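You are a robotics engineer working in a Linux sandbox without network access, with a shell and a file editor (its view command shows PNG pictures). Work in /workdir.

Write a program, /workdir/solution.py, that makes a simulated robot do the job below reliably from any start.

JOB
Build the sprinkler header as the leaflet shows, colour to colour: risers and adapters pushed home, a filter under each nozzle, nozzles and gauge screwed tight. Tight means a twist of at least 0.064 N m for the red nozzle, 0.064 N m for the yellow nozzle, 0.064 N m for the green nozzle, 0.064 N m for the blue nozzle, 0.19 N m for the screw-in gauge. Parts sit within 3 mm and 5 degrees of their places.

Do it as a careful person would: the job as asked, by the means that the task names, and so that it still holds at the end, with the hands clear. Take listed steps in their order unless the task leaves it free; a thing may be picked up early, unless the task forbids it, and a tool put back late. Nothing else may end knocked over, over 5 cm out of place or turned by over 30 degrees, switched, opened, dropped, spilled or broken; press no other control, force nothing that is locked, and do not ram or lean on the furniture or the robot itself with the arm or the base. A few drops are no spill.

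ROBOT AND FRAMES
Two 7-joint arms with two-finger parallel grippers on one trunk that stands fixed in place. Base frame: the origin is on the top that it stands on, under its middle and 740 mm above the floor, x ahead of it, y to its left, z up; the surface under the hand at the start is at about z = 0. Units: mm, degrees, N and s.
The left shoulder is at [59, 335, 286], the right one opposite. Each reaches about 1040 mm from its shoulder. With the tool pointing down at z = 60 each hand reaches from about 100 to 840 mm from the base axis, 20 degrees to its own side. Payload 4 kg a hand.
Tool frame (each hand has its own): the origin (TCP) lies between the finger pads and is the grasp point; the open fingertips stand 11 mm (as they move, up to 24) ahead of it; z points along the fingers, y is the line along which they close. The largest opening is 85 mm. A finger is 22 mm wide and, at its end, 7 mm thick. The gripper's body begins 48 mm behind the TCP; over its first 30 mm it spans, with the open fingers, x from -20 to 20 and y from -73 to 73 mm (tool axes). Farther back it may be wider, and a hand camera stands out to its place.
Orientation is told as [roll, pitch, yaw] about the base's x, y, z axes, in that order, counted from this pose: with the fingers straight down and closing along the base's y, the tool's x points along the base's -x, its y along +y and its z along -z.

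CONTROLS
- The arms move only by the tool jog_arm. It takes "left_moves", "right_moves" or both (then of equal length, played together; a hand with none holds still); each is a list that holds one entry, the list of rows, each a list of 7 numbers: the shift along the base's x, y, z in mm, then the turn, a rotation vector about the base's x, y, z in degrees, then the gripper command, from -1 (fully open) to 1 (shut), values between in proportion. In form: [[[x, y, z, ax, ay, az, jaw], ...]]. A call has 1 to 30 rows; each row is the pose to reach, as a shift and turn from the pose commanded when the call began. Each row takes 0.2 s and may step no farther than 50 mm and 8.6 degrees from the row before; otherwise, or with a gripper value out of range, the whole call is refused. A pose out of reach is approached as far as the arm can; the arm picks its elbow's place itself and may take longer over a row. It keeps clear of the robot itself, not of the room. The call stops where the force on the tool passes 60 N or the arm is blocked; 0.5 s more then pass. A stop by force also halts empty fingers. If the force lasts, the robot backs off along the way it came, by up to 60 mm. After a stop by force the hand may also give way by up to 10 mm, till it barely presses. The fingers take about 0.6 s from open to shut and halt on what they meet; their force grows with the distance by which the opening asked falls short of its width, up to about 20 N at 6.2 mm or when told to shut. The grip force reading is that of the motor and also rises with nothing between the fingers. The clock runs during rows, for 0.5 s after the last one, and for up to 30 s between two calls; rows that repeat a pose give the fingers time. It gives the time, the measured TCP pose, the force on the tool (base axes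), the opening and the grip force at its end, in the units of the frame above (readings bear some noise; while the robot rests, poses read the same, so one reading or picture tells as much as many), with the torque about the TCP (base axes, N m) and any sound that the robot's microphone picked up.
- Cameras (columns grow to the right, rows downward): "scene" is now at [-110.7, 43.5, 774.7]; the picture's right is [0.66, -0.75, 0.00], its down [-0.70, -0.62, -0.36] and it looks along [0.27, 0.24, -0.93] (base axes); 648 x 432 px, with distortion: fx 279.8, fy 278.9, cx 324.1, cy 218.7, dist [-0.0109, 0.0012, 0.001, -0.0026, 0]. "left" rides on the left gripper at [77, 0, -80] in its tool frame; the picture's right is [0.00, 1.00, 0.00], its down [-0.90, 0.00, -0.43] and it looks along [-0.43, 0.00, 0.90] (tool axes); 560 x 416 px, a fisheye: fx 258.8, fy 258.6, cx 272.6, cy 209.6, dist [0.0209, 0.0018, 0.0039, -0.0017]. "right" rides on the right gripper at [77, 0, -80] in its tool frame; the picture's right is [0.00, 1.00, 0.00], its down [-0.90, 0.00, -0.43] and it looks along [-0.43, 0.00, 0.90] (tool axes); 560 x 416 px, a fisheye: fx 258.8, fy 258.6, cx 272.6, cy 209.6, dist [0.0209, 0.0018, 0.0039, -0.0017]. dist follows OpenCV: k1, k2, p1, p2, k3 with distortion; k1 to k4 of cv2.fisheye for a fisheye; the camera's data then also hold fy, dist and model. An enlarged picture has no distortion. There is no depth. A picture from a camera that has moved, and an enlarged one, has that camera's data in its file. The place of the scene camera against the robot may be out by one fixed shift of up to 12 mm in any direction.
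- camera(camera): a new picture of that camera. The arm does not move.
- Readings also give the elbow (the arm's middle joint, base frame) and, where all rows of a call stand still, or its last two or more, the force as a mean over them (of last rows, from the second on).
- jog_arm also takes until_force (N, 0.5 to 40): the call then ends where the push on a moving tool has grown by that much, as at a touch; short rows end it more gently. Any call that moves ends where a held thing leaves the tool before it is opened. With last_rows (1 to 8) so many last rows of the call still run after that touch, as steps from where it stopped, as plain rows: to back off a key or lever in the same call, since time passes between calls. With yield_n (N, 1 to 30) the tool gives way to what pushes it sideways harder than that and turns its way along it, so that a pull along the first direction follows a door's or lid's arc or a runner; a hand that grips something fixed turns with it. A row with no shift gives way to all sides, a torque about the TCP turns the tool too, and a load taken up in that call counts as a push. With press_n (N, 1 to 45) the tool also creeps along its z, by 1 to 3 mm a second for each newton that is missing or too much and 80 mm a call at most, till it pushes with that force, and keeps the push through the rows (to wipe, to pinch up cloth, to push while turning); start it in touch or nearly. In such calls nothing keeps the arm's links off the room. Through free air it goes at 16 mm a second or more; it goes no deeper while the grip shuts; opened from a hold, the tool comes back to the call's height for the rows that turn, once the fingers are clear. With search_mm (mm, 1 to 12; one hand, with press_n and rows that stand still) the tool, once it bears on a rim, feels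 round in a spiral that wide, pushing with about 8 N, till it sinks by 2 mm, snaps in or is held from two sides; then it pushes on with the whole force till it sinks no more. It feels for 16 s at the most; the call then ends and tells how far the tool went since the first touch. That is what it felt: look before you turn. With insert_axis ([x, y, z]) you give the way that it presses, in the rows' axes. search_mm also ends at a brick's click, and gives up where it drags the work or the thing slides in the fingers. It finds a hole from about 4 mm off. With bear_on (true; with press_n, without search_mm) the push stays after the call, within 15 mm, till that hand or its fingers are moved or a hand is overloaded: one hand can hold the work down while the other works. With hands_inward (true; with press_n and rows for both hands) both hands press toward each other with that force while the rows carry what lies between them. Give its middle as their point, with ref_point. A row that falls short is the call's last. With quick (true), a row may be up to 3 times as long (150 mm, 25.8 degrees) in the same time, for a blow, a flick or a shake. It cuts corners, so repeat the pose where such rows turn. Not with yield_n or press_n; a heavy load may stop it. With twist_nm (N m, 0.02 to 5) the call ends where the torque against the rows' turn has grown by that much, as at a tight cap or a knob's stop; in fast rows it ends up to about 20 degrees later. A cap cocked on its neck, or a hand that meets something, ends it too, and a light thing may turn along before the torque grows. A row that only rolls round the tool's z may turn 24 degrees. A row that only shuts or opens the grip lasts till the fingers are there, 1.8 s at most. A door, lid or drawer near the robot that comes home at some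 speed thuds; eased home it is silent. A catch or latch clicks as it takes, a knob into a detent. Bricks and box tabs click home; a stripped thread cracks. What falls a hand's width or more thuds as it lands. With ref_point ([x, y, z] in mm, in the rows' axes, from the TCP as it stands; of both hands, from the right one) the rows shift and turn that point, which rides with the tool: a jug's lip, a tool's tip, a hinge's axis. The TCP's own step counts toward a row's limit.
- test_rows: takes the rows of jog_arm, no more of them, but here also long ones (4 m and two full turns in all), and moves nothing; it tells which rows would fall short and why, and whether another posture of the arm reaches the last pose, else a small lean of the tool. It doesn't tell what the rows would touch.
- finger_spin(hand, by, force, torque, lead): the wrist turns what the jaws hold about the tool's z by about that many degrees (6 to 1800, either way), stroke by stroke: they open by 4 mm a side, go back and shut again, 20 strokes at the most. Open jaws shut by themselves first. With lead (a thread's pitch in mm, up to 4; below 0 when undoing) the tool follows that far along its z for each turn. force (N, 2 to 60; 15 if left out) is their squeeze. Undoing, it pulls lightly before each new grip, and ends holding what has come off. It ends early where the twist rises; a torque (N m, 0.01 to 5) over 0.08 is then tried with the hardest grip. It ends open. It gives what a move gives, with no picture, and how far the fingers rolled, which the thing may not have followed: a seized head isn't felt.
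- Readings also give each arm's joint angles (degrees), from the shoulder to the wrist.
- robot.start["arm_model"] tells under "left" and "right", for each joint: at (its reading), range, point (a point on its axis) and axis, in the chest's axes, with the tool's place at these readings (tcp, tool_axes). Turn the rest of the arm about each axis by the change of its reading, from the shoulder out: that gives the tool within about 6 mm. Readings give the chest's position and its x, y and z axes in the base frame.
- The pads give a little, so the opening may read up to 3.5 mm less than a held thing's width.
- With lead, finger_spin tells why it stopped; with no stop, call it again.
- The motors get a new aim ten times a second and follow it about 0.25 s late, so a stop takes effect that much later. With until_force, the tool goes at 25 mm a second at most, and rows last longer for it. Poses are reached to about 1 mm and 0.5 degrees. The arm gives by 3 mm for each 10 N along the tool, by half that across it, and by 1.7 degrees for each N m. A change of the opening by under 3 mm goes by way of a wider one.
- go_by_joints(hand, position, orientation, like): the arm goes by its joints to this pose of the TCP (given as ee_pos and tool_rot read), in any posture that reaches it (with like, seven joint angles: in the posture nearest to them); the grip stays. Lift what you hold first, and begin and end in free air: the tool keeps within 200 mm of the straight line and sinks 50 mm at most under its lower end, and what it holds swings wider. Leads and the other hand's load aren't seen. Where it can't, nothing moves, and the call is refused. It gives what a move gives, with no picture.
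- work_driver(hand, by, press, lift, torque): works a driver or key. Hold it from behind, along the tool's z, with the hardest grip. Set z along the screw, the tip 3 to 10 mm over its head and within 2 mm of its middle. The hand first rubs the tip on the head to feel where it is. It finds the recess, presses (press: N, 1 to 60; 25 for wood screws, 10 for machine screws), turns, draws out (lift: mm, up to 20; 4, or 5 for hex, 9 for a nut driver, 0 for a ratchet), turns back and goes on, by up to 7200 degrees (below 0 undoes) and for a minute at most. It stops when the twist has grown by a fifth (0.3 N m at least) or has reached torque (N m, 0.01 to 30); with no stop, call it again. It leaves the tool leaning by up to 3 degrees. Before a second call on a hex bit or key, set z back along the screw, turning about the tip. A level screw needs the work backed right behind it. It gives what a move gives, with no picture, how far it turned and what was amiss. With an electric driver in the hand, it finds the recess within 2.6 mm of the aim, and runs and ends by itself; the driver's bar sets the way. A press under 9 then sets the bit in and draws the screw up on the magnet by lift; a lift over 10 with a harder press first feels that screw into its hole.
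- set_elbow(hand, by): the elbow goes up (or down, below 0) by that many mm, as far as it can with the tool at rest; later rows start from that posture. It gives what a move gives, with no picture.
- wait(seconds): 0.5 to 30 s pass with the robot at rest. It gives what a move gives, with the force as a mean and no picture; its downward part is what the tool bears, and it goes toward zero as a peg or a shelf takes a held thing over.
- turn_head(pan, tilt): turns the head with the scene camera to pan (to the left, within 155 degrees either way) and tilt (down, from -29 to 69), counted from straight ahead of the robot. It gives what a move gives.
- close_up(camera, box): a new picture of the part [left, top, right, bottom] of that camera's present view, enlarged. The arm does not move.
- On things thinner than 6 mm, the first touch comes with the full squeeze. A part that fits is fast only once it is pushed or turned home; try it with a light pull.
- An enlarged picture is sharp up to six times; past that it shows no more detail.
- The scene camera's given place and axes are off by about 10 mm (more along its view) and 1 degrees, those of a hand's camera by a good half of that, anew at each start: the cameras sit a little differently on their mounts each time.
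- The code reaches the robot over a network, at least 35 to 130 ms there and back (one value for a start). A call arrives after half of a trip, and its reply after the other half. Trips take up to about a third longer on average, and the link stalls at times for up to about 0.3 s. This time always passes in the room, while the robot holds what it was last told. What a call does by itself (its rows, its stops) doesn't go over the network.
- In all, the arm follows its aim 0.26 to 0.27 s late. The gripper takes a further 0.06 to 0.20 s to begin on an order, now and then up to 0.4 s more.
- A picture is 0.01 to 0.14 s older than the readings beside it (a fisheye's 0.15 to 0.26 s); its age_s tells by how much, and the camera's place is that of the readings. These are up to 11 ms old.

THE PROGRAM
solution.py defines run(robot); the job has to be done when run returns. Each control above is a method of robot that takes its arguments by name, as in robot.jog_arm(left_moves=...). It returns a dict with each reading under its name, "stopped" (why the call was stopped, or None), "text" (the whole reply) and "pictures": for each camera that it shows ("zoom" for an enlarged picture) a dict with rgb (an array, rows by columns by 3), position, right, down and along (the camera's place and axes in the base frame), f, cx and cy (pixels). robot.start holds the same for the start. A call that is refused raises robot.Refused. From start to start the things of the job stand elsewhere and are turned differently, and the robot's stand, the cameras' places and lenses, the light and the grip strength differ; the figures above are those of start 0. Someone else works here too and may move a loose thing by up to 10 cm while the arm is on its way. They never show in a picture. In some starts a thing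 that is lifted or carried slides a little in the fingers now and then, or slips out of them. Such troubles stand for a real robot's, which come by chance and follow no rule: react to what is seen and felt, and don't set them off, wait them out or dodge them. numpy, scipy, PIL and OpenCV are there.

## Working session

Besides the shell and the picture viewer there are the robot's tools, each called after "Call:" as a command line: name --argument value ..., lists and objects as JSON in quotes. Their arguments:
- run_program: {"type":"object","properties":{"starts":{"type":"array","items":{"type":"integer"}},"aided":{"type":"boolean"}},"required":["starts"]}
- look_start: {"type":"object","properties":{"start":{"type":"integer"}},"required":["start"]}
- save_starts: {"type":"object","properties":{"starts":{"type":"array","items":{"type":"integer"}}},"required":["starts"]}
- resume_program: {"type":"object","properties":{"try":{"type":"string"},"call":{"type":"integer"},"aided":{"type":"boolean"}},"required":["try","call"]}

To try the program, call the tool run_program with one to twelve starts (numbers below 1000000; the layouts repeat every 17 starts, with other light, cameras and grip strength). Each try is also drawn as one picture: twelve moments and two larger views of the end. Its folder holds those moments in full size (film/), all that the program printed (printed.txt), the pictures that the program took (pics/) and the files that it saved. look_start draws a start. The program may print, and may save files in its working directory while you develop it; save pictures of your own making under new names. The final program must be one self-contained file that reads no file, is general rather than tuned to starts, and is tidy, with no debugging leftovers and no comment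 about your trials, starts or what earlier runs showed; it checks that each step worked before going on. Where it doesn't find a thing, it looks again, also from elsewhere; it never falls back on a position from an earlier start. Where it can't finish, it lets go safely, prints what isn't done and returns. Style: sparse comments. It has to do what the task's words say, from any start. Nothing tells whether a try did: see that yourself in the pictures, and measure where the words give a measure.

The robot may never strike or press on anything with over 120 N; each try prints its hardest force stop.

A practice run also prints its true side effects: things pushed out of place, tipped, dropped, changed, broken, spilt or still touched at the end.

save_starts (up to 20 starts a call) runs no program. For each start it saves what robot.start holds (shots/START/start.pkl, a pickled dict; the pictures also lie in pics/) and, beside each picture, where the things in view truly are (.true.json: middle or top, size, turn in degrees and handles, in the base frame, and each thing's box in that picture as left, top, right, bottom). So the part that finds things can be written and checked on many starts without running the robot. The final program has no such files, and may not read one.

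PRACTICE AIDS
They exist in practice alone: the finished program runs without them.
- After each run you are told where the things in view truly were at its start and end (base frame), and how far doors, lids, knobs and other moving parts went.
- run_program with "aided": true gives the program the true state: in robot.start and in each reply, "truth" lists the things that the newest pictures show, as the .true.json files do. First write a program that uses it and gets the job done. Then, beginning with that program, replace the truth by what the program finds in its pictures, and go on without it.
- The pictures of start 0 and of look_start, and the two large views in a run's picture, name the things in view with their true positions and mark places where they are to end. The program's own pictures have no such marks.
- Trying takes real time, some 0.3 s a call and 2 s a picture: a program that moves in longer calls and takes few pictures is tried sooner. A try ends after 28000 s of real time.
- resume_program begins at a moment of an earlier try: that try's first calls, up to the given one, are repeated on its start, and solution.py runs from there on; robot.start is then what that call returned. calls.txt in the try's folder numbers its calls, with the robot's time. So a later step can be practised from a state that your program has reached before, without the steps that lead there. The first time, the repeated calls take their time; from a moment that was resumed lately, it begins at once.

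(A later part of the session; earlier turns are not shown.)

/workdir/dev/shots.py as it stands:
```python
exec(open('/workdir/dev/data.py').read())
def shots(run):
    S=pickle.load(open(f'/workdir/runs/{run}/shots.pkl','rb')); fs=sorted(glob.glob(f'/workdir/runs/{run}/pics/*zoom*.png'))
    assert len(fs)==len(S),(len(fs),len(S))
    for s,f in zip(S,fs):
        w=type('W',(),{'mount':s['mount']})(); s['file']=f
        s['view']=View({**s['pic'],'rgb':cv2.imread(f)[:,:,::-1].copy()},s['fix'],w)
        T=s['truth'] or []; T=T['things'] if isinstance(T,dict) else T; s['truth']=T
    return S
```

```bash
cd /workdir; sed -n 301,580p dev/src/50_job.py
```

```text
                                      axis=unit(part.axis @ arm.axes * [1, 0, 1]))
            found, hold = hold.seen(arm.view_load(), arm.position, arm.axes, part.looks(part.foot, part.axis), 4)
            if found.edge > 0.3:
                arm.load = hold
        arm.move(arm.aim[0] + 25 * UP, step=8, settle=0)

    def check_hold(self, arm):
        """Measures how the part sits in the fingers; gives whether that is still much as it was."""
        before = arm.load
        if not arm.holding:
            raise Trouble(f'the {before.part} has slipped out')
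        if not before.endwise:
            found, hold = before.follow(arm.view_load(), arm.position, arm.axes)
            if found.edge > 0.3:
                arm.load = hold
        return np.linalg.norm(arm.load.foot - before.foot) < 5 and abs(arm.load.lean - before.lean) < 5

    def hover(self, arm, target, entry=0.0, outlet=None):
        """Brings the held part over the target; gives the tool's position and axes that put it there."""
        part = arm.load.part
        for _ in range(3):
            pose = self.place_pose(arm, arm.load, target, self.bench.blocks(outlet),
                                   screwing=part.kind.thread and outlet is not None)
            if not pose:
                raise Trouble(f'no room to put the {part} down')
            self.go(arm, pose[1] + max(entry + HOVER, 66 - target[0][2]) * UP, pose[2], self.bench.blocks())
            if self.check_hold(arm):
                return min(zip(*arm.load.poses(*target)), key=lambda each: np.abs(each[1] - pose[2]).sum())
        raise Trouble(f'the {part} keeps sliding in the fingers')

    def lower(self, arm, position, axes, entry=0.0, short=2.5):
        """Lowers the held part through an opening, which it meets `entry` over the position, till at most `short` of it."""
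        foot = position + axes @ arm.load.foot
        arm.move(position + (entry + 5) * UP, axes, step=10)
        arm.trim(foot + (entry + 5) * UP, arm.load.foot)
        arm.press(entry + 11, 4)
        if entry and arm.holding and arm.foot[2] > foot[2] + short:
            arm.jog(np.zeros((2, 6)), press_n=10, search_mm=4, insert_axis=[0, 0, -1])
            if arm.foot[2] > foot[2] + short:
                raise Trouble(f'the {arm.load.part} is caught on the rim')
        if not arm.holding:
            raise Trouble(f'the {arm.load.part} has slipped out')

    def let_go(self, arm, width):
        arm.load = None
        arm.grip(width + SPARE_OPENING)
        arm.move(arm.aim[0] + 45 * UP, step=15)

    def set_down(self, arm, target):
        self.lower(arm, *self.hover(arm, target))
        part = arm.load.part
        self.bench.loose.insert(0, part)
        self.bench.put(part, *target)
        part.lost = bool(part.tilt)
        self.let_go(arm, arm.load.width)

    def fit(self, arm, outlet):
        bench, part, kind = self.bench, arm.load.part, arm.load.part.kind
        seat, entry = bench.seat(part.name, outlet), kind.overlap - kind.thread
        position, axes = self.hover(arm, (seat + kind.thread * UP, UP), entry, outlet)
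        shape, below = bench.mouth(outlet)
        found = match(arm.close_up(below + shape.length * UP, 35), shape, below, 8)
        offset = found.foot - below if max(found.edge, found.ring) > 0.35 else 0
        self.lower(arm, position + offset, axes, entry, entry - 2.5 if kind.snaps else 2.5)
        if bench.stacks[outlet]:
            arm.trim(at_height(seat, arm.foot[2]), arm.load.foot)
        hold, arm.load = arm.load, None
        bench.mount(part, outlet)
        if kind.snaps:
            arm.press((arm.position + arm.axes @ hold.foot - seat)[2] + 9, 22)
            part.home = self.rig.heard('snap')
            arm.move(arm.position)
        elif not kind.thread:
            part.home = (arm.position + arm.axes @ hold.foot - seat)[2] < 2
        elif hold.centred:
            self.screw(arm, part, outlet, 720)
        self.let_go(arm, kind.width)

    def reach_over(self, part, outlet, opening, leans, screwing=False, extra=0.0):
        """Brings a hand over a part that stands on an outlet; gives the arm and the position that grips it."""
        options = []
        for arm, lean in itertools.product(self.rig.arms, leans):
            pose = self.place_pose(arm, Hold.by_top(part, lean), (part.foot, UP), self.bench.blocks(outlet),
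                                   screwing=screwing, extra=extra)
            if pose:
                options.append((pose[0] + 20 * arm.parked + 10 * abs(lean), arm, *pose[1:3]))
        if not options:
            raise Trouble(f'the {part} cannot be reached')
        _, arm, position, axes = min(options, key=lambda option: option[0])
        arm.grip(opening)
        self.go(arm, position + 45 * UP, axes, self.bench.blocks())
        return arm, position

    def grip_top(self, part, outlet, **preference):
        arm, position = self.reach_over(part, outlet, part.kind.width + SPARE_OPENING, (0, 2, -2, 4, -4), **preference)
        arm.move(position, step=5, until_force=8)
        arm.trim(position)
        arm.grip(0)
        return arm

    def screw(self, arm, part, outlet, degrees):
        stop, rolled = arm.spin(degrees, part.kind.torque * (1 if degrees > 0 else 3))
        part.turned = max(part.turned + np.sign(degrees) * rolled, 0)
        part.tight = degrees > 0 and 'torque asked' in (stop or '')
        part.foot = self.bench.seat(part.name, outlet) + max(part.kind.thread - LEAD * part.turned / 360, 0) * UP

    def tighten(self, part, outlet):
        """Screws the part on in spells; a push before each keeps the column under it home."""
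        for _ in range(5):
            if not part.tight:
                arm = self.grip_top(part, outlet, screwing=True)
                arm.press(9, min(part.kind.push, 18))
                arm.move(arm.position)
                self.screw(arm, part, outlet, 720)
                self.let_go(arm, part.kind.width)
        part.foot = self.bench.seat(part.name, outlet)
        part.home = self.tamp(part, outlet) and part.tight
        if part.tight and not part.home:
            arm = self.grip_top(part, outlet, screwing=True)
            self.screw(arm, part, outlet, -min(part.turned + 60, 720))
            self.let_go(arm, part.kind.width)

    def tamp(self, part, outlet):
        """Pushes on the part's top with the shut fingertips; gives whether it is down."""
        arm, _ = self.reach_over(part, outlet, 0, (0, 10, -10, 20, -20, 30))
        tip = fingertip(arm.axes)
        arm.move(part.top + 18 * UP - arm.aim[1] @ tip)
        arm.trim(part.top + 18 * UP, tip)
        arm.press(32, part.kind.push)
        miss = (arm.position + arm.axes @ tip - part.top)[2]
        arm.move(arm.aim[0] + 30 * UP)
        return abs(miss) < 2.5

    def straighten(self, part, outlet):
        """Takes up the play of a column by shutting the fingers on its top, along the way that it leans."""
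        for _ in range(4):
            off = self.sight(part, outlet).foot - part.foot
            if np.linalg.norm(off) < 1.1:
                return
            across = np.abs(np.cos(np.radians(YAWS - bearing_of(off))))
            self.let_go(self.grip_top(part, outlet, extra=50 * across), part.kind.width)
        if np.linalg.norm(off) > 2.5:
            raise Trouble(f'the column under the {part} leans')

    def seen_on(self, part, outlet):
        """The part's match on its outlet, as seen by the hand at work or else from several sides; or None."""
        foot = self.bench.seat(part.name, outlet) if part.lost else part.foot
        top = foot + part.shape.length * UP
        arm = min(self.rig.arms, key=lambda arm: arm.parked)
        for yaw in (None, 0, 120, 240):
            if yaw is None or self.look(arm, top, 170, self.bench.blocks(), range(yaw, yaw + 120, 15)):
                found = match(arm.close_up(top, 40), part.crown, foot, 8)
                if found.score > 0.6:
                    return found

    def sight(self, part, outlet):
        found = self.seen_on(part, outlet)
        if not found:
            self.bench.lose(self.bench.stacks[outlet].pop())
            raise Trouble(f'the {part} did not stay on')
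        return found

    def fell_in(self, part, outlet):
        """Whether a part that was lost over its outlet stands there."""
        if not part.lost or part.foot is None:
            return False
        return np.hypot(*(part.foot - self.bench.seat(part.name, outlet))[:2]) < 20 and self.seen_on(part, outlet)

    def clear_way(self, name, colour, outlet):
        """A part that would be hard to take from between the finished columns is stood aside first."""
        self.empty_hands()
        self.prepare(self.bench.loose_part(name, colour), outlet, finished=True)

    def step(self, name, colour, outlet):
        self.empty_hands()
        bench, stack = self.bench, self.bench.stacks[outlet]
        if not stack or stack[-1].name != name:
            part = bench.loose_part(name, colour)
            if self.fell_in(part, outlet):
                bench.loose.remove(part)
                bench.mount(part, outlet)
            else:
                plan = self.prepare(part, outlet)
                if not plan:
                    part.lost, self.reserve = True, 0.0
                    raise Trouble(f'the {part} cannot be reached')
                self.pick(plan)
                self.fit(plan.arm, outlet)
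        part = stack[-1]
        self.sight(part, outlet)
        if not part.home:
            if part.kind.thread:
                self.tighten(part, outlet)
            else:
                part.home = self.tamp(part, outlet)
            self.sight(part, outlet)
            if not part.home:
                raise Trouble(f'the {part} is not home')
        if name == 'nozzle':
            self.straighten(part, outlet)

    def recover(self):
        """Takes note of what has left the fingers, and frees them of anything that they do not carry."""
        for arm in self.rig.arms:
            if arm.load and not arm.holding:
                arm.load.part.foot = at_height(arm.foot, 0)
                self.bench.lose(arm.load.part)
                arm.load = None
            elif not arm.parked and arm.goal is not None:
                arm.shunned.append(arm.goal)
            if not arm.load and not arm.parked and not arm.opening:
                arm.grip(arm.gap + SPARE_OPENING)

    def empty_hands(self):
        bench = self.bench
        for arm in self.rig.arms:
            if arm.load:
                targets = bench.stands_for(arm.load.part)[:15] + bench.beds_for(arm.load.part)
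                poses = [arm.load.serves(target[1]) and self.place_pose(arm, arm.load, target, bench.blocks())
                         for target in targets]
                if not any(poses):
                    raise Trouble(f'no place for the {arm.load.part}')
                self.set_down(arm, targets[np.argmin([pose[0] + i if pose else np.inf for i, pose in enumerate(poses)])])

    def abandon(self):
        """Lowers whatever is still held till it touches, and lets it go."""
        for arm in self.rig.arms:
            if arm.load:
                arm.slide(at_height(arm.aim[0], 0), step=5, until_force=4)
                self.let_go(arm, arm.load.width)

    def withdraw(self):
        for arm in self.rig.arms:
            if not arm.parked:
                self.park(arm, self.bench.blocks())

    def persist(self, action, *arguments, tries=3):
        """Repeats an action till it goes through; gives whether it did."""
        self.reserve = 2.0
        for arm in self.rig.arms:
            arm.shunned = []
        for _ in range(tries):
            try:
                action(*arguments)
                return True
            except Trouble as trouble:
                print(f'Setback: {trouble}.')
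                self.recover()
        return False

    def build(self):
        """Gives the steps that are left undone."""
        steps = list(STEPS)
        if self.persist(self.survey):
            for step in STEPS:
                if not KINDS[step[0]].racked:
                    self.persist(self.clear_way, *step, tries=4)
            while steps and self.persist(self.step, *steps[0], tries=10):
                steps.pop(0)
        if not self.persist(self.empty_hands):
            self.persist(self.abandon)
        self.persist(self.withdraw)
        return steps


def run(robot):
    try:
        undone = Job(robot).build()
    except Trouble as trouble:
        print(f'Cannot begin: {trouble}.')
        undone = STEPS
    if undone:
        print('Not done:', ', '.join(f'{ORDER[outlet - 1]} {name}' if outlet else name for name, _, outlet in undone))
    else:
        print('The header is built.')
```

```bash
cd /workdir; cat dev/ev.sh dev/brief.sh; for s in 2 5 8 13 14 16; do echo "=== $s"; grep -c . runs/023_start$s/log.txt; grep -n -E '^(!|####)|REFUSED' runs/023_start$s/log.txt | grep -v -E '^[0-9]+:! (step|fit|prepare|set_down|pick): ' | cut -c1-150 | head -40; done
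```

```text
#!/bin/bash
# dev/ev.sh log [from to]: events only
grep -n "" $1 | sed -n "${2:-1},${3:-\$}p" | grep -E "^[0-9]+:(####|> (pick|search|nudge|step|set_down|tighten|tamp|straighten|abandon)|! step|< (suspects|shove)|   match identify|   put|.*REFUSED|.*turn_head|.*left the|.*thud)" | sed -E 's/ +/ /g; s/\[ /[/g; s/ rss[0-9]+//; s/ ?ax\[-?0.0, -?0.0, 1.0\]//; s/ f\[[^]]*\]//' | cut -c1-${W:-170}
#!/bin/bash
# dev/brief.sh log [from to]: compact log
grep -n "" $1 | sed -n "${2:-1},${3:-\$}p" | grep -v -E "^[0-9]+:(< measure_hold|> measure_hold|< step|< fit|> park)" | grep -v -E "^[0-9]+:  [0-9]+ t[0-9]+ [lr] (go_b|jog_ \[[^]]*\]  ->).* q +(\[[^]]*\])? *$" | sed -E 's/ +/ /g; s/\[ /[/g; s/stopped in row ([0-9]+) \((left|right) hand\): the force on the tool changed[^[]*/TOUCH\1 /; s/ cpu[0-9]+//; s/ax\[-?0.0, -?0.0, 1.0\] //' | cut -c1-${W:-200}
=== 2
362
177:#### DROP gauge [249.3 119.8  95.5]
=== 5
1152
269:#### DROP gauge [386.4  35.   79.3]
409:#### DROP yellow riser [232.4 694.2 162.3]
531:! check_hold: the green riser has slipped out
532:! hover: the green riser has slipped out
635:! search: the green riser is nowhere to be seen
737:! search: the green riser is nowhere to be seen
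902:! search: the green riser is nowhere to be seen
997:! search: the green riser is nowhere to be seen
1001:#### FAILED ('riser', 'green', 3)
=== 8
1486
141:#### DROP gauge [274.   92.5 127.4]
178:  115 go_by_joints REFUSED it found no way there; nothing moved
179:! hover: the right arm cannot go there (it found no way there; nothing moved)
187:  116 go_by_joints REFUSED it found no way there; nothing moved
188:! hover: the right arm cannot go there (it found no way there; nothing moved)
195:  117 go_by_joints REFUSED it found no way there; nothing moved
196:! hover: the right arm cannot go there (it found no way there; nothing moved)
203:! hover: no clear way for the right arm
207:#### FAILED ('gauge', None, 0)
210:  118 go_by_joints REFUSED it found no way there; nothing moved
211:! hover: the right arm cannot go there (it found no way there; nothing moved)
216:  119 go_by_joints REFUSED it found no way there; nothing moved
217:! hover: the right arm cannot go there (it found no way there; nothing moved)
222:! hover: no clear way for the right arm
263:#### DROP red riser [228.  171.9  98.5]
306:! hover: no clear way for the right arm
437:#### DROP yellow riser [227.1 460.7  79.9]
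702:! locate: the green adapter is not as it was
861:#### DROP filter [ 282.  -253.9  136.4]
942:#### DROP filter [232.4 -94.1 260.1]
1069:! locate: the filter is not as it was
1106:  642 go_by_joints REFUSED it found no way there; nothing moved
1107:! hover: the left arm cannot go there (it found no way there; nothing moved)
1162:! hover: no clear way for the left arm
1393:#### DROP filter [ 250.8 -129.4  240.4]
=== 13
1258
189:#### DROP red riser [280.8 208.8 134.2]
435:#### DROP blue riser [255.1  44.7 187.8]
473:! hover: no clear way for the left arm
525:! hover: no clear way for the left arm
579:! hover: no clear way for the left arm
606:! search: no clear way for the left arm
610:#### FAILED ('riser', 'blue', 4)
643:#### DROP red adapter [261.2 163.5 207.8]
733:#### FAILED ('adapter', 'red', 1)
847:#### DROP green adapter [-11.1 275.9 110.4]
1097:#### DROP yellow nozzle [254.2  84.6 239.6]
1206:#### FAILED ('nozzle', 'yellow', 2)
=== 14
208
=== 16
756
334:#### DROP gauge [245.1 336.8  95.7]
748:! locate: the gauge is not as it was
753:#### FAILED ('gauge', None, 0)
```

```bash
cd /workdir; W=190 dev/brief.sh runs/023_start8/log.txt 135 330 | grep -v -E "match M|camera|close_up" | cut -c1-190 | head -120
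```

```text
136: seen Hold([-0.5 0. 48.4] lean-0.2) -> [M([339.6 -243.3 18. ] e0.68 p0.93 r0.63 s1.27) Hold([-0.6 -0.1 48.4] lean-0.2)]
138:> fit right 0 rss386
141:#### DROP gauge [274. 92.5 127.4]
144:! fit: forced drop
145:! step: forced drop
146:> recover rss386
148:> step gauge None 0 rss386
149:> prepare gauge 0 rss386
150:> search gauge rss386
153:< suspects <7>
155: match identify M([352.8 119.4 44. ] ax[0.0, 0.0, -1.0] e0.60 p0.84 r0.00 s1.01)
156: put gauge [352.8 119.4 44. ] [0.0, 0.0, -1.0] 
157:> pick Plan(150 right gauge lean150 sp14 f[-10.4 0. -11.9] at[353.3 116.4 28.6] to[41.7 159.8 21.6] ax[-1.0, 0.0, 0.0]) rss429
160:> locate right gauge rss429
163: match refine M([354.3 113.8 44. ] ax[0.0, 0.0, -1.0] e0.38 p0.73 r0.00 s0.56)
164: put gauge [354.3 113.8 44. ] [0.0, 0.0, -1.0] from [352.8 119.4 44. ]
167: 107 t216 r jog_ [0. 0. -60.3 0. 0. 0. -0.3] {'until_force': 8} -> [355. 111.3 30.7] [-0. -30. 100.] F [0.8 -0.7 -0.7] gap 57.5 q 
173: seen Hold([-10.1 -0. -11.5] lean150.1) -> [M([353.9 114.9 44.7] ax[0.01, 0.0, -1.0] e0.31 p0.64 r0.00 s0.40) Hold([-11.5 -0.6 -11.5] lean150.1)]
175:> set_down right [[41.7 159.8 21.6] [-1. 0. 0.]] rss429
176:> hover right [[41.7 159.8 21.6] [-1. 0. 0.]] 0.00 None rss429
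178: 115 go_by_joints REFUSED it found no way there; nothing moved
179:! hover: the right arm cannot go there (it found no way there; nothing moved)
180:! set_down: the right arm cannot go there (it found no way there; nothing moved)
181:! prepare: the right arm cannot go there (it found no way there; nothing moved)
182:! step: the right arm cannot go there (it found no way there; nothing moved)
183:> recover rss429
184:> step gauge None 0 rss429
185:> set_down right [[58.8 208.8 21.6] [-0.9 0.5 0. ]] rss429
186:> hover right [[58.8 208.8 21.6] [-0.9 0.5 0. ]] 0.00 None rss429
187: 116 go_by_joints REFUSED it found no way there; nothing moved
188:! hover: the right arm cannot go there (it found no way there; nothing moved)
189:! set_down: the right arm cannot go there (it found no way there; nothing moved)
190:! step: the right arm cannot go there (it found no way there; nothing moved)
191:> recover rss429
192:> step gauge None 0 rss429
193:> set_down right [[58.8 208.8 21.6] [-0.9 0.5 0. ]] rss429
194:> hover right [[58.8 208.8 21.6] [-0.9 0.5 0. ]] 0.00 None rss429
195: 117 go_by_joints REFUSED it found no way there; nothing moved
196:! hover: the right arm cannot go there (it found no way there; nothing moved)
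197:! set_down: the right arm cannot go there (it found no way there; nothing moved)
198:! step: the right arm cannot go there (it found no way there; nothing moved)
199:> recover rss429
200:> step gauge None 0 rss429
201:> set_down right [[0.7 148.8 21.6] [0.9 0.5 0. ]] rss429
202:> hover right [[0.7 148.8 21.6] [0.9 0.5 0. ]] 0.00 None rss429
203:! hover: no clear way for the right arm
204:! set_down: no clear way for the right arm
205:! step: no clear way for the right arm
206:> recover rss429
207:#### FAILED ('gauge', None, 0)
208:> set_down right [[58.8 208.8 21.6] [-0.9 0.5 0. ]] rss429
209:> hover right [[58.8 208.8 21.6] [-0.9 0.5 0. ]] 0.00 None rss429
210: 118 go_by_joints REFUSED it found no way there; nothing moved
211:! hover: the right arm cannot go there (it found no way there; nothing moved)
212:! set_down: the right arm cannot go there (it found no way there; nothing moved)
213:> recover rss429
214:> set_down right [[58.8 208.8 21.6] [-0.9 0.5 0. ]] rss429
215:> hover right [[58.8 208.8 21.6] [-0.9 0.5 0. ]] 0.00 None rss429
216: 119 go_by_joints REFUSED it found no way there; nothing moved
217:! hover: the right arm cannot go there (it found no way there; nothing moved)
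218:! set_down: the right arm cannot go there (it found no way there; nothing moved)
219:> recover rss429
220:> set_down right [[0.7 148.8 21.6] [0.9 0.5 0. ]] rss429
221:> hover right [[0.7 148.8 21.6] [0.9 0.5 0. ]] 0.00 None rss429
222:! hover: no clear way for the right arm
223:! set_down: no clear way for the right arm
224:> recover rss429
225:> abandon rss429
226: 120 t294 r jog_ [0. 0. -153.3 0. 0. 0. 1. ] {'until_force': 4} -> [354.1 110.3 28.9] [-0. -30. 100.] F [0. 0.1 0.7] gap 42.7 q TOUCH25 
229:> step riser red 1 rss429
230:> prepare red riser 1 rss429
231:< prepare Plan(144 left red riser lean-30 sp14 f[29.7 0. 56. ] at[158.1 414.3 73.4] to[249.7 149.8 47.5] ax[0.0, 0.0, 1.0])
232:> pick Plan(144 left red riser lean-30 sp14 f[29.7 0. 56. ] at[158.1 414.3 73.4] to[249.7 149.8 47.5] ax[0.0, 0.0, 1.0]) rss429
240:> locate left red riser rss429
243: match refine M([158.3 412. 10. ] e0.55 p0.42 r0.85 s0.60)
251: 138 t327 l jog_ [0. 0. -44.5 0. 0. 0. 0. ] {'until_force': 8} -> [158.1 413.3 75.9] [-0. -30. -90.] F [-0.6 -0.7 -0.3] gap 41.6 q 
257: seen Hold([29.7 -0. 56. ] lean-30.3) -> [M([158.4 412.8 9.5] e0.07 p0.45 r0.12 s0.08) Hold([30.6 -0.6 56. ] lean-30.3)]
259:> fit left 1 rss429
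263:#### DROP red riser [228. 171.9 98.5]
266:! fit: forced drop
267:! step: forced drop
268:> recover rss429
270:> step riser red 1 rss429
271:> prepare red riser 1 rss429
272:> search red riser rss429
276:< suspects []
279:< suspects [[40.3 133.7 13.8]]
281: match identify M([8. 105.5 11.9] ax[0.75, 0.66, 0.04] e0.46 p0.92 r0.79 s1.15)
282: put red riser [8. 105.5 11.9] [0.75, 0.66, 0.04] 
283:> pick Plan(147 right red riser lean73 sp14 f[-39.5 0. 28.1] at[42.3 135.3 28.8] to[19.7 159.8 0. ] ax[0.0, 0.0, 1.0]) rss434
288:> locate right red riser rss434
291: match refine M([7.9 103.7 11.9] ax[0.74, 0.67, 0.04] e0.57 p1.03 r0.79 s1.40)
296: 166 t398 r jog_ [0. 0. -59.7 0. 0. 0. 0. ] {'until_force': 8} -> [41.7 134. 32. ] [0. -15. -138.] F [-0.2 -0.9 -0.2] gap 40.4 q 
302: seen Hold([-39.9 0. 28.1] lean72.4) -> [M([6.4 103.5 12.2] ax[0.74, 0.67, 0.04] e0.42 p0.85 r0.70 s0.96) Hold([-41.3 -0.4 28.1] lean72.4)]
304:> set_down right [[19.7 159.8 0. ] [0. 0. 1.]] rss438
305:> hover right [[19.7 159.8 0. ] [0. 0. 1.]] 0.00 None rss438
306:! hover: no clear way for the right arm
307:! set_down: no clear way for the right arm
308:! prepare: no clear way for the right arm
309:! step: no clear way for the right arm
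310:> recover rss438
311:> step riser red 1 rss438
312:> set_down right [[-8.4 196. 11.9] [0.9 -0.5 0. ]] rss438
313:> hover right [[-8.4 196. 11.9] [0.9 -0.5 0. ]] 0.00 None rss438
317:> check_hold right rss438
319:< follow [M([-7.1 194.6 64.8] ax[0.86, -0.5, 0.07] e0.58 p0.90 r0.83 s1.27) Hold([-39.9 -0.3 28.9] lean70.4)]
320:< check_hold True
321:< hover [[31.9 172.4 27.8] R]
322:> lower right [31.9 172.4 27.8] R rss438
324: 178 t446 r jog_ [0. 0. -11. 0. 0. 0. 1.] {'until_force': 4} -> [32.1 172.4 27.5] [0. -18. 150.] F [0.7 -0.2 -0.1] gap 26.5 q TOUCH5 
325: put red riser [-8.4 196. 11.9] [0.87, -0.5, 0.04] from [7.9 103.7 11.9]
328:> prepare red riser 1 rss438
329:> search red riser rss438
```

```bash
cd /workdir; W=190 dev/brief.sh runs/023_start13/log.txt 435 610 | grep -v -E "match M|camera|close_up" | cut -c1-190 | head -70
```

```text
435:#### DROP blue riser [255.1 44.7 187.8]
438:! fit: forced drop
439:! step: forced drop
440:> recover rss424
442:> step riser blue 4 rss424
443:> prepare blue riser 4 rss424
444:> search blue riser rss424
447:< suspects [[381.9 113.4 14.9]]
449: match identify M([287.7 87.9 10.6] ax[0.97, 0.26, 0.04] e0.61 p0.84 r0.00 s1.03)
450: put blue riser [287.7 87.9 10.6] [0.97, 0.26, 0.04] 
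451:> pick Plan(154 left blue riser lean-88 sp14 f[99.7 0. 15.4] at[384. 113.7 26. ] to[40.1 219.9 0. ] ax[0.0, 0.0, 1.0]) rss424
455:> locate left blue riser rss424
458: match refine M([288.1 90.6 10.6] ax[0.97, 0.26, 0.04] e0.76 p0.98 r0.00 s1.49)
463: 288 t498 l jog_ [0. 0. -60.5 0. 0. 0. 0. ] {'until_force': 8} -> [384.4 115.6 28.3] [0. 0. 15.] F [-0.7 -0.2 0.2] gap 40.6 q 
469: seen Hold([99.5 -0. 15.9] lean-87.4) -> [M([287.1 91. 10.6] ax[0.96, 0.26, 0.04] e0.68 p0.87 r0.00 s1.18) Hold([100.4 -0.3 15.9] lean-87.4)]
471:> set_down left [[40.1 219.9 0. ] [0. 0. 1.]] rss433
472:> hover left [[40.1 219.9 0. ] [0. 0. 1.]] 0.00 None rss433
473:! hover: no clear way for the left arm
474:! set_down: no clear way for the left arm
475:! prepare: no clear way for the left arm
476:! step: no clear way for the left arm
477:> recover rss433
478:> step riser blue 4 rss433
479:> set_down left [[40.6 -160.1 10.6] [1. 0. 0.]] rss433
480:> hover left [[40.6 -160.1 10.6] [1. 0. 0.]] 0.00 None rss433
484:> check_hold left rss433
486:< follow [M([40.9 -157.6 69. ] ax[1.0, -0.0, 0.03] e0.75 p0.98 r0.00 s1.47) Hold([100.2 0.2 15.2] lean-87.8)]
487:< check_hold True
488:< hover [[140.8 -160.4 26.4] R]
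489:> lower left [140.8 -160.4 26.4] R rss433
491: 300 t548 l jog_ [0. 0. -11. 0. 0. 0. 1.] {'until_force': 4} -> [141.3 -160.9 26. ] [0. -0. 0.] F [-0.3 -0.5 1.3] gap 26.7 q TOUCH6 
492: put blue riser [40.6 -160.1 10.6] [1.0, 0.0, 0.04] from [288.1 90.6 10.6]
495:> prepare blue riser 4 rss433
496:> search blue riser rss433
500:< suspects [[136.6 -169.2 14.9]]
502: match identify M([40.5 -168.8 10.6] ax[1.0, 0.0, 0.04] e0.70 p1.00 r0.00 s1.39)
503: put blue riser [40.5 -168.8 10.6] [1.0, 0.0, 0.04] 
504:> pick Plan(103 left blue riser lean-73 sp14 f[89. 0. 42.4] at[137.5 -168.8 28.5] to[40.1 -160.1 0. ] ax[0.0, 0.0, 1.0]) rss438
507:> locate left blue riser rss438
510: match refine M([41.8 -167.8 10.6] ax[1.0, 0.0, 0.04] e0.69 p0.95 r0.00 s1.32)
515: 315 t585 l jog_ [0. 0. -60. 0. 0. 0. 0.] {'until_force': 8} -> [138.6 -168.2 30.6] [0. 15. 0.] F [-0.3 0.5 -0.4] gap 41.3 q 
521: seen Hold([87.5 0. 42.4] lean-72.2) -> [M([41.4 -167.3 10.7] ax[1.0, -0.0, 0.04] e0.66 p0.93 r0.00 s1.23) Hold([87.9 0.9 42.4] lean-72.2)]
523:> set_down left [[40.1 -160.1 0. ] [0. 0. 1.]] rss464
524:> hover left [[40.1 -160.1 0. ] [0. 0. 1.]] 0.00 None rss464
525:! hover: no clear way for the left arm
526:! set_down: no clear way for the left arm
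527:! prepare: no clear way for the left arm
528:! step: no clear way for the left arm
529:> recover rss464
530:> step riser blue 4 rss464
531:> set_down left [[-19.4 -160.1 10.6] [1. 0. 0.]] rss464
532:> hover left [[-19.4 -160.1 10.6] [1. 0. 0.]] 0.00 None rss464
536:> check_hold left rss464
538:< follow [M([-18.6 -160.5 66.4] ax[1.0, -0.0, 0.02] e0.68 p0.97 r0.00 s1.32) Hold([88.4 0.9 41.3] lean-73.2)]
539:< check_hold True
540:< hover [[76.5 -161. 28.8] R]
541:> lower left [76.5 -161. 28.8] R rss464
544: 328 t625 l jog_ [0. 0. -11. 0. 0. 0. 1.] {'until_force': 4} -> [76.5 -161.7 28.5] [0. 15. -0.] F [0.2 0.3 1. ] gap 27.2 q TOUCH5 
545: put blue riser [-19.4 -160.1 10.6] [1.0, 0.0, 0.04] from [41.8 -167.8 10.6]
548:> prepare blue riser 4 rss464
549:> search blue riser rss464
554:< suspects [[77.3 -159.1 14.9]]
556: match identify M([-20.1 -158.8 10.6] ax[1.0, 0.0, 0.04] e0.70 p1.01 r0.00 s1.40)
557: put blue riser [-20.1 -158.8 10.6] [1.0, 0.0, 0.04] 
558:> pick Plan(101 left blue riser lean-58 sp14 f[79.6 0. 66.7] at[82.3 -158.8 28.6] to[40.1 -200.1 0. ] ax[0.0, 0.0, 1.0]) rss464
561:> locate left blue riser rss464
564: match refine M([-19.5 -158.2 10.6] ax[1.0, 0.0, 0.04] e0.74 p0.95 r0.00 s1.41)
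569: 344 t659 l jog_ [0. 0. -60.2 0. 0. 0. 0. ] {'until_force': 8} -> [82.4 -156.9 32.6] [0. 30. 0.] F [0.2 0.4 -0.2] gap 40.4 q 
575: seen Hold([78.5 -0. 67.4] lean-57.3) -> [M([-20.5 -157.2 11.2] ax[1.0, -0.0, 0.04] e0.67 p0.89 r0.00 s1.19) Hold([79.7 -0.1 67.4] lean-57.3)]
577:> set_down left [[40.1 -200.1 0. ] [0. 0. 1.]] rss464
```

```bash
cd /workdir; W=170 dev/ev.sh runs/023_start16/log.txt 330 756 | cut -c1-170 | head -90; tail -12 runs/023_start16/printed.txt | cut -c1-300
```

```text
334:#### DROP gauge [245.1 336.8 95.7]
336: 225 t463 l jog_ [0. 0. 0. 0. 0. 0. 1.] -> [244.7 339.6 140. ] [-0. -0. 150.] F [-0.6 -0.4 0. ] gap 0.0 q ['heard: thud']
338:! step: forced drop
341:> step gauge None 0 cpu230
343:> search gauge cpu230
347:< suspects <6>
349: match identify M([18.2 325.8 21.6] ax[0.66, -0.75, 0.0] e0.20 p0.48 r0.02 s0.19)
351: match identify M([-11. -83.8 5.6] ax[0.81, 0.28, 0.52] e0.39 p0.46 r0.14 s0.35)
353: match identify M([55.6 473.1 21.6] ax[-0.33, -0.95, 0.0] e0.34 p0.35 r0.11 s0.24)
356:< suspects <7>
358: match identify M([-112.3 93.4 5.6] ax[0.74, 0.43, 0.52] e0.20 p0.60 r0.12 s0.24)
360: match identify M([100.8 352.2 0. ] e0.18 p0.69 r0.10 s0.25)
362: match identify M([-22.3 486.9 5.6] ax[0.81, -0.28, 0.52] e0.26 p0.32 r0.04 s0.17)
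365:< suspects [[-66.1 556.9 51.6] [52.5 509. 21.6] [15.9 455.9 22.3] [14.5 508.6 21.6]]
367: match identify M([-81.6 526.6 51.6] ax[0.39, 0.92, 0.0] e0.34 p0.60 r0.03 s0.41)
369: match identify M([40.7 477.9 21.6] ax[0.33, 0.95, 0.0] e0.28 p0.54 r0.00 s0.31)
371: match identify M([-10.1 462.7 5.6] ax[0.85, -0.12, 0.52] e0.21 p0.32 r0.08 s0.13)
374:< suspects <6>
376: match identify M([233.7 503.3 5.6] ax[0.28, -0.81, 0.52] e0.32 p0.73 r0.11 s0.46)
378: match identify M([134.1 311.6 5.6] ax[0.38, -0.77, 0.52] e0.13 p0.70 r0.22 s0.24)
380: match identify M([170.6 386.6 5.6] ax[0.22, -0.83, 0.52] e0.15 p0.74 r0.14 s0.22)
383:< suspects [[82.3 729.9 52.3] [216.2 104. 21.6] [242.1 202. 22.3] [69.1 253.9 21.6] [97. 355.5 21.6]]
385: match identify M([42. 761.5 51.6] ax[0.8, -0.6, 0.0] e0.24 p0.56 r0.14 s0.27)
387: match identify M([217.5 69.1 21.6] ax[-0.19, 0.98, 0.0] e0.12 p0.49 r0.02 s0.11)
389: match identify M([245.9 202.4 0. ] e0.19 p0.74 r0.06 s0.28)
392:< suspects [[256.2 435.3 32.4] [-96. 659.9 22.3] [-33.4 572.5 22.3] [28.2 991.4 21.6] [117.5 360.6 32.4]]
394: match identify M([252.2 434.8 0. ] e0.09 p0.67 r0.20 s0.20)
396: match identify M([-122.3 687.9 5.6] ax[0.48, -0.71, 0.52] e0.19 p0.63 r0.34 s0.34)
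398: match identify M([-81.8 574. 5.6] ax[0.86, -0.06, 0.52] e0.25 p0.42 r0.10 s0.21)
401:< suspects <7>
403: match identify M([-63.5 484.7 21.6] ax[0.97, -0.26, 0.0] e0.19 p0.34 r0.05 s0.13)
405: match identify M([105.1 634.3 51.6] ax[-0.44, -0.9, 0.0] e0.43 p0.45 r0.00 s0.39)
407: match identify M([40.1 572.4 21.6] ax[0.44, 0.9, 0.0] e0.23 p0.50 r0.02 s0.23)
410:< suspects [[85.9 376.2 32.4] [247.4 311.3 22.3] [20.7 495.4 21.6] [183.6 85.2 11.6]]
412: match identify M([32.1 353. 5.6] ax[0.77, 0.38, 0.52] e0.18 p0.70 r0.04 s0.26)
414: match identify M([242.6 284.2 5.6] ax[0.22, 0.83, 0.52] e0.04 p0.66 r0.32 s0.24)
416: match identify M([50.8 500.3 21.6] ax[-0.98, -0.19, 0.0] e0.17 p0.47 r0.00 s0.16)
419:< suspects [[85. 284.1 32.4] [246.2 454. 22.3]]
421: match identify M([93.4 291.3 -0. ] e0.14 p0.74 r0.00 s0.22)
423: match identify M([239.8 481.3 5.6] ax[0.22, -0.83, 0.52] e-0.02 p0.76 r0.33 s0.24)
426:< suspects <9>
428: match identify M([73. 283.6 5.6] ax[0.43, 0.74, 0.52] e0.14 p0.75 r0.02 s0.21)
430: match identify M([262.4 466.4 5.6] ax[-0.22, 0.83, 0.52] e0.04 p0.72 r0.33 s0.27)
432: match identify M([-52.6 393.4 21.6] ax[0.95, -0.33, 0.0] e0.36 p0.42 r-0.00 s0.30)
435:< suspects <6>
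437: match identify M([298.4 -215.2 5.6] ax[0.28, 0.81, 0.52] e0.39 p0.93 r0.24 s0.73)
438: put gauge [298.4 -215.2 5.6] [0.28, 0.81, 0.52] 
439:> nudge gauge cpu1267
440:< shove_needed [56 True]
441:< shove_needed [0 False]
442:< shove_needed [0 False]
443:< shove_needed [90 False]
445:! step: the gauge cannot be reached
447:> step gauge None 0 cpu1275
449:> search gauge cpu1275
452:< suspects [[257.2 22.1 11.6]]
454: match identify M([257.6 22.6 44. ] ax[0.0, 0.0, -1.0] e0.20 p0.43 r0.00 s0.17)
457:< suspects <8>
459: match identify M([37.8 306. 5.6] ax[0.74, -0.43, 0.52] e0.32 p0.89 r0.02 s0.56)
461: match identify M([150.3 -55.5 21.6] ax[0.39, -0.92, 0.0] e0.29 p0.41 r-0.00 s0.24)
463: match identify M([86. 337.4 5.6] ax[0.38, -0.77, 0.52] e0.28 p0.81 r0.07 s0.45)
466:< suspects <9>
468: match identify M([247.4 235.6 5.6] ax[-0.0, -0.86, 0.52] e0.50 p0.73 r0.32 s0.73)
469: put gauge [247.4 235.6 5.6] [-0.0, -0.86, 0.52] 
470:> nudge gauge cpu1544
471:< shove_needed [42 True]
472:< shove_needed [70 True]
473:< shove_needed [15 True]
474:< shove_needed [90 False]
476:! step: the gauge cannot be reached
478:> step gauge None 0 cpu1556
480:> search gauge cpu1556
483:< suspects [[117.9 158.3 22.3] [233.8 226.3 22.3] [115. 323.3 32.4] [100.1 231.1 22.3] [24. -143.4 21.6]]
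485: match identify M([139.3 141.3 21.6] ax[-0.33, 0.95, 0.0] e0.33 p0.39 r-0.01 s0.26)
487: match identify M([248.3 229.7 -0. ] e0.32 p0.65 r0.28 s0.42)
489: match identify M([80. 361.6 5.6] ax[0.52, -0.68, 0.52] e0.20 p0.70 r0.06 s0.28)
492:< suspects [[17.5 41.9 22.3] [240. 136.9 22.3] [132.7 79.1 21.6] [12.8 495.8 22.3]]
494: match identify M([-3.2 32.1 5.6] ax[0.77, 0.38, 0.52] e0.33 p0.94 r0.06 s0.62)
496: match identify M([212.4 136.9 5.6] ax[0.86, -0.06, 0.52] e0.11 p0.68 r0.22 s0.23)
498: match identify M([109.3 105.6 21.6] ax[0.62, -0.79, 0.0] e0.23 p0.47 r0.05 s0.22)
501:< suspects [[108.3 321.1 32.4] [5.7 -90.7 21.6] [-22.6 206.5 21.6] [6.5 522.3 22.3]]
503: match identify M([76.3 361.7 5.6] ax[0.53, -0.68, 0.52] e0.17 p0.75 r0.05 s0.25)
505: match identify M([-3.5 -85.8 5.6] ax[0.74, 0.43, 0.52] e0.22 p0.33 r0.09 s0.14)
507: match identify M([-21.1 171.8 21.6] ax[-0.19, 0.98, 0.0] e0.35 p0.41 r0.00 s0.28)
510:< suspects [[25.7 28. 22.3] [126.8 660.1 52.3] [55.8 601.1 22.3] [-17.4 -112.9 21.6]]
512: match identify M([21. 4.3 5.6] ax[0.61, 0.61, 0.52] e0.27 p0.92 r0.09 s0.50)
514: match identify M([121.6 667.8 35.6] ax[0.53, -0.68, 0.52] e0.27 p0.47 r0.14 s0.26)
516: match identify M([33.2 610. 5.6] ax[0.77, -0.38, 0.52] e0.15 p0.28 r0.10 s0.08)
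519:< suspects <7>
521: match identify M([-100.1 438.7 5.6] ax[0.83, -0.22, 0.52] e0.29 p0.65 r0.15 s0.37)
Setback: forced drop.
Setback: the gauge cannot be reached.
Setback: the gauge cannot be reached.
Setback: the gauge cannot be reached.
Setback: the gauge is not as it was.
Not done: gauge
```

```bash
cd /workdir; W=190 dev/brief.sh runs/023_start5/log.txt 505 545 | cut -c1-220; ls runs/023_start5 runs/023_start5/film | head -40
```

```text
505:< prepare Plan(15 left green riser lean0 sp14 f[0. 0. 97.] at[172.5 707. 107. ] to[299.8 260. 47.5] ax[0.0, 0.0, 1.0])
506:> pick Plan(15 left green riser lean0 sp14 f[0. 0. 97.] at[172.5 707. 107. ] to[299.8 260. 47.5] ax[0.0, 0.0, 1.0]) rss452
511:> locate left green riser rss452
512: 327 camera left [[[173.0, 707.0, 61.0], -102.0, 0]]
513: 328 close_up left [[[173.0, 707.0, 61.0], -102.0, 0]]
514: match refine M([173.2 707.3 10. ] e0.65 p0.97 r0.83 s1.44)
519: 333 t614 l jog_ [0. 0. -44.5 0. 0. 0. 0. ] {'until_force': 8} -> [173.1 707.3 109.5] [0. 0. -15.] F [0. 1.3 0. ] gap 41.8 q 
522: 336 close_up left [[[173.0, 707.0, 61.0], -102.0, 0]]
523: seen Hold([0.3 -0. 97. ] lean-0.1) -> [M([173.7 707.8 10. ] e0.58 p0.95 r0.79 s1.29) Hold([-0. 0.3 97. ] lean-0.1)]
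525:> fit left 3 rss452
526:> hover left [[299.8 260. 47.5] [0. 0. 1.]] 17.50 3 rss452
530:> check_hold left rss452
531:! check_hold: the green riser has slipped out
532:! hover: the green riser has slipped out
533:! fit: the green riser has slipped out
534:! step: the green riser has slipped out
535:> recover rss452
537:> step riser green 3 rss452
538:> seen_on green riser 3 rss452
539: 342 close_up left [[[299.0, 219.0, 75.0], -179.0, 90]]
540: match M([302.8 264. 47.5] e0.01 p0.03 r0.14 s0.00)
542: 344 camera left [[[299.0, 219.0, 75.0], -179.0, 90]]
543: 345 close_up left [[[299.0, 219.0, 75.0], -179.0, 90]]
544: match M([305.3 257.5 47.5] e0.03 p0.03 r0.14 s0.00)
runs/023_start5:
calls.txt
film
film.png
log.txt
pics
printed.txt
shots.pkl
solution.py

runs/023_start5/film:
00_0s.png
01_44s.png
02_90s.png
03_155s.png
04_235s.png
05_348s.png
06_487s.png
07_680s.png
08_936s.png
09_1104s.png
10_1290s.png
11_1470s.png
```

```bash
cd /workdir; sed -n '334,360p;430,440p;464,470p;735,756p' runs/023_start16/log.txt | cut -c1-200; cat /tmp/v2.py
```

```text
#### DROP gauge [245.1 336.8  95.7]
  224 t461 l jog_ [-1.8  3.4 -4.9  0.   0.   0.  -0.7]  -> [244.4 339.8 140.1] [  0.  -0. 150.] F [-0.4  0.3 -0.6] gap 72.6 q   
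  225 t463 l jog_ [0. 0. 0. 0. 0. 0. 1.]  -> [244.7 339.6 140. ] [ -0.  -0. 150.] F [-0.6 -0.4  0. ] gap 0.0 q   ['heard: thud']
! fit: forced drop
! step: forced drop
> recover cpu230 rss404
  226 t464 l jog_ [0.  0.  0.  0.  0.  0.  0.7]  -> [244.7 339.6 140. ] [ -0.  -0. 150.] F [-0.1 -0.2  0.2] gap 14.1 q   
> step gauge None 0 cpu230 rss404
> prepare gauge 0 cpu230 rss404
> search gauge cpu230 rss404
  227 t465 l jog_ [ 0.   0.  40.   0.   0.   0.   0.7]  -> [244.6 339.8 181.3] [ -0.  -0. 150.] F [-0.1  0.1 -0.3] gap 14.1 q   
  228 t466 l go_b   -> [260.1 336.  204.7] [ -0.   0. 165.] F [-0.6 -0.5  1.5] gap 14.1 q [ -1  -7   1 134   0  53  17]  
  229 camera left 
< suspects <6>
  230 close_up left 
   match identify M([ 18.2 325.8  21.6] ax[0.66, -0.75, 0.0] e0.20 p0.48 r0.02 s0.19)
  231 close_up left 
   match identify M([-11.  -83.8   5.6] ax[0.81, 0.28, 0.52] e0.39 p0.46 r0.14 s0.35)
  232 close_up left 
   match identify M([ 55.6 473.1  21.6] ax[-0.33, -0.95, 0.0] e0.34 p0.35 r0.11 s0.24)
  233 t541 l go_b   -> [197.8 373.6 204.4] [   0.    0. -180.] F [ 0.  -0.1 -0.2] gap 14.1 q [-17 -16   1 140   0  56  18]  
  234 camera left 
< suspects <7>
  235 close_up left 
   match identify M([-112.3   93.4    5.6] ax[0.74, 0.43, 0.52] e0.20 p0.60 r0.12 s0.24)
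  236 close_up left 
   match identify M([100.8 352.2   0. ] ax[0.0, 0.0, 1.0] e0.18 p0.69 r0.10 s0.25)
   match identify M([262.4 466.4   5.6] ax[-0.22, 0.83, 0.52] e0.04 p0.72 r0.33 s0.27)
  276 close_up left 
   match identify M([-52.6 393.4  21.6] ax[0.95, -0.33, 0.0] e0.36 p0.42 r-0.00 s0.30)
  277 t1286 l go_b   -> [191.5  81.2 205.1] [   0.    0. -150.] F [0.1 0.  0.2] gap 14.1 q [ 56   4  -6 123   1  53 -93]  
  278 camera left 
< suspects <6>
  279 close_up left 
   match identify M([ 298.4 -215.2    5.6] ax[0.28, 0.81, 0.52] e0.39 p0.93 r0.24 s0.73)
   put gauge [ 298.4 -215.2    5.6] [0.28, 0.81, 0.52] 
> nudge gauge cpu1267 rss498
< shove_needed [56 True]
  288 t1470 l go_b   -> [211.9 -88.4 204.5] [   0.    0. -165.] F [-0.1 -0.9 -0.1] gap 14.1 q [ 70  24   0  96   0  60 -85]  
  289 camera left 
< suspects <9>
  290 close_up left 
   match identify M([247.4 235.6   5.6] ax[-0.0, -0.86, 0.52] e0.50 p0.73 r0.32 s0.73)
   put gauge [247.4 235.6   5.6] [-0.0, -0.86, 0.52] 
> nudge gauge cpu1544 rss520
  431 t4043 l jog_ [  -0.1   -0.3 -140.3    0.1   -0.2   -0.1    0.7]  -> [204.3 -82.8 204.2] [  0.   0. 135.] F [-0.3 -0.2 -0.1] gap 14.1 q   
  432 camera left 
< suspects <7>
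  433 close_up left 
   match identify M([186.6  42.3  51.6] ax[-0.83, -0.56, 0.0] e0.46 p0.80 r0.00 s0.74)
   put gauge [186.6  42.3  51.6] [-0.83, -0.56, 0.0] 
> pick Plan(107 left gauge lean-105 sp14 f[27.7  0.  -0.4] at[164.3  27.2  58.4] to[201.9 840.   21.6] ax[-1.0, 0.0, 0.0]) cpu5438 rss528
  434 t4105 l jog_ [ 0.   0.   0.   0.   0.   0.  -0.3]  -> [204.3 -82.8 204.3] [  0.   0. 135.] F [-0.3 -0.1  0.1] gap 57.6 q   
  435 t4108 l go_b   -> [164.3  27.5 119.3] [   0.  -15. -146.] F [-0.3  0.6  0. ] gap 57.6 q [ 57  19   1 128 -27  36 -68]  
> locate left gauge cpu5438 rss528
  436 camera left 
  437 close_up left 
   match refine M([194.3  56.1  51.6] ax[-0.64, -0.77, 0.0] e0.12 p0.29 r0.00 s0.07)
! locate: the gauge is not as it was
! pick: the gauge is not as it was
! prepare: the gauge is not as it was
! step: the gauge is not as it was
> recover cpu5442 rss528
#### FAILED ('gauge', None, 0)
> park left <<run_path>.Blocks object at 0x7f7b1fb072a0> cpu5442 rss528
  438 t4114 l jog_ [  0.    0.  140.    0.    0.    0.   -0.3]  -> [163.1  28.7 259.5] [   0.  -15. -146.] F [-0.6  0.3 -0.2] gap 57.6 q   
  439 t4121 l go_b   -> [320.  700.1 400.1] [   0.    0. -160.] F [ 0.1  0.4 -0.3] gap 57.6 q [-54  19   2  66  -1  95  36]  
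exec(open('/workdir/dev/shots.py').read())
ims=[]
for a in sys.argv[1:]:
    run,n=a.split(':'); S=shots(run); s=[s for s in S if s['n']==int(n)][0]; ims.append(s['view'].rgb[:,:,::-1].copy()); print(ims[-1].shape)
mont(ims,3)
```

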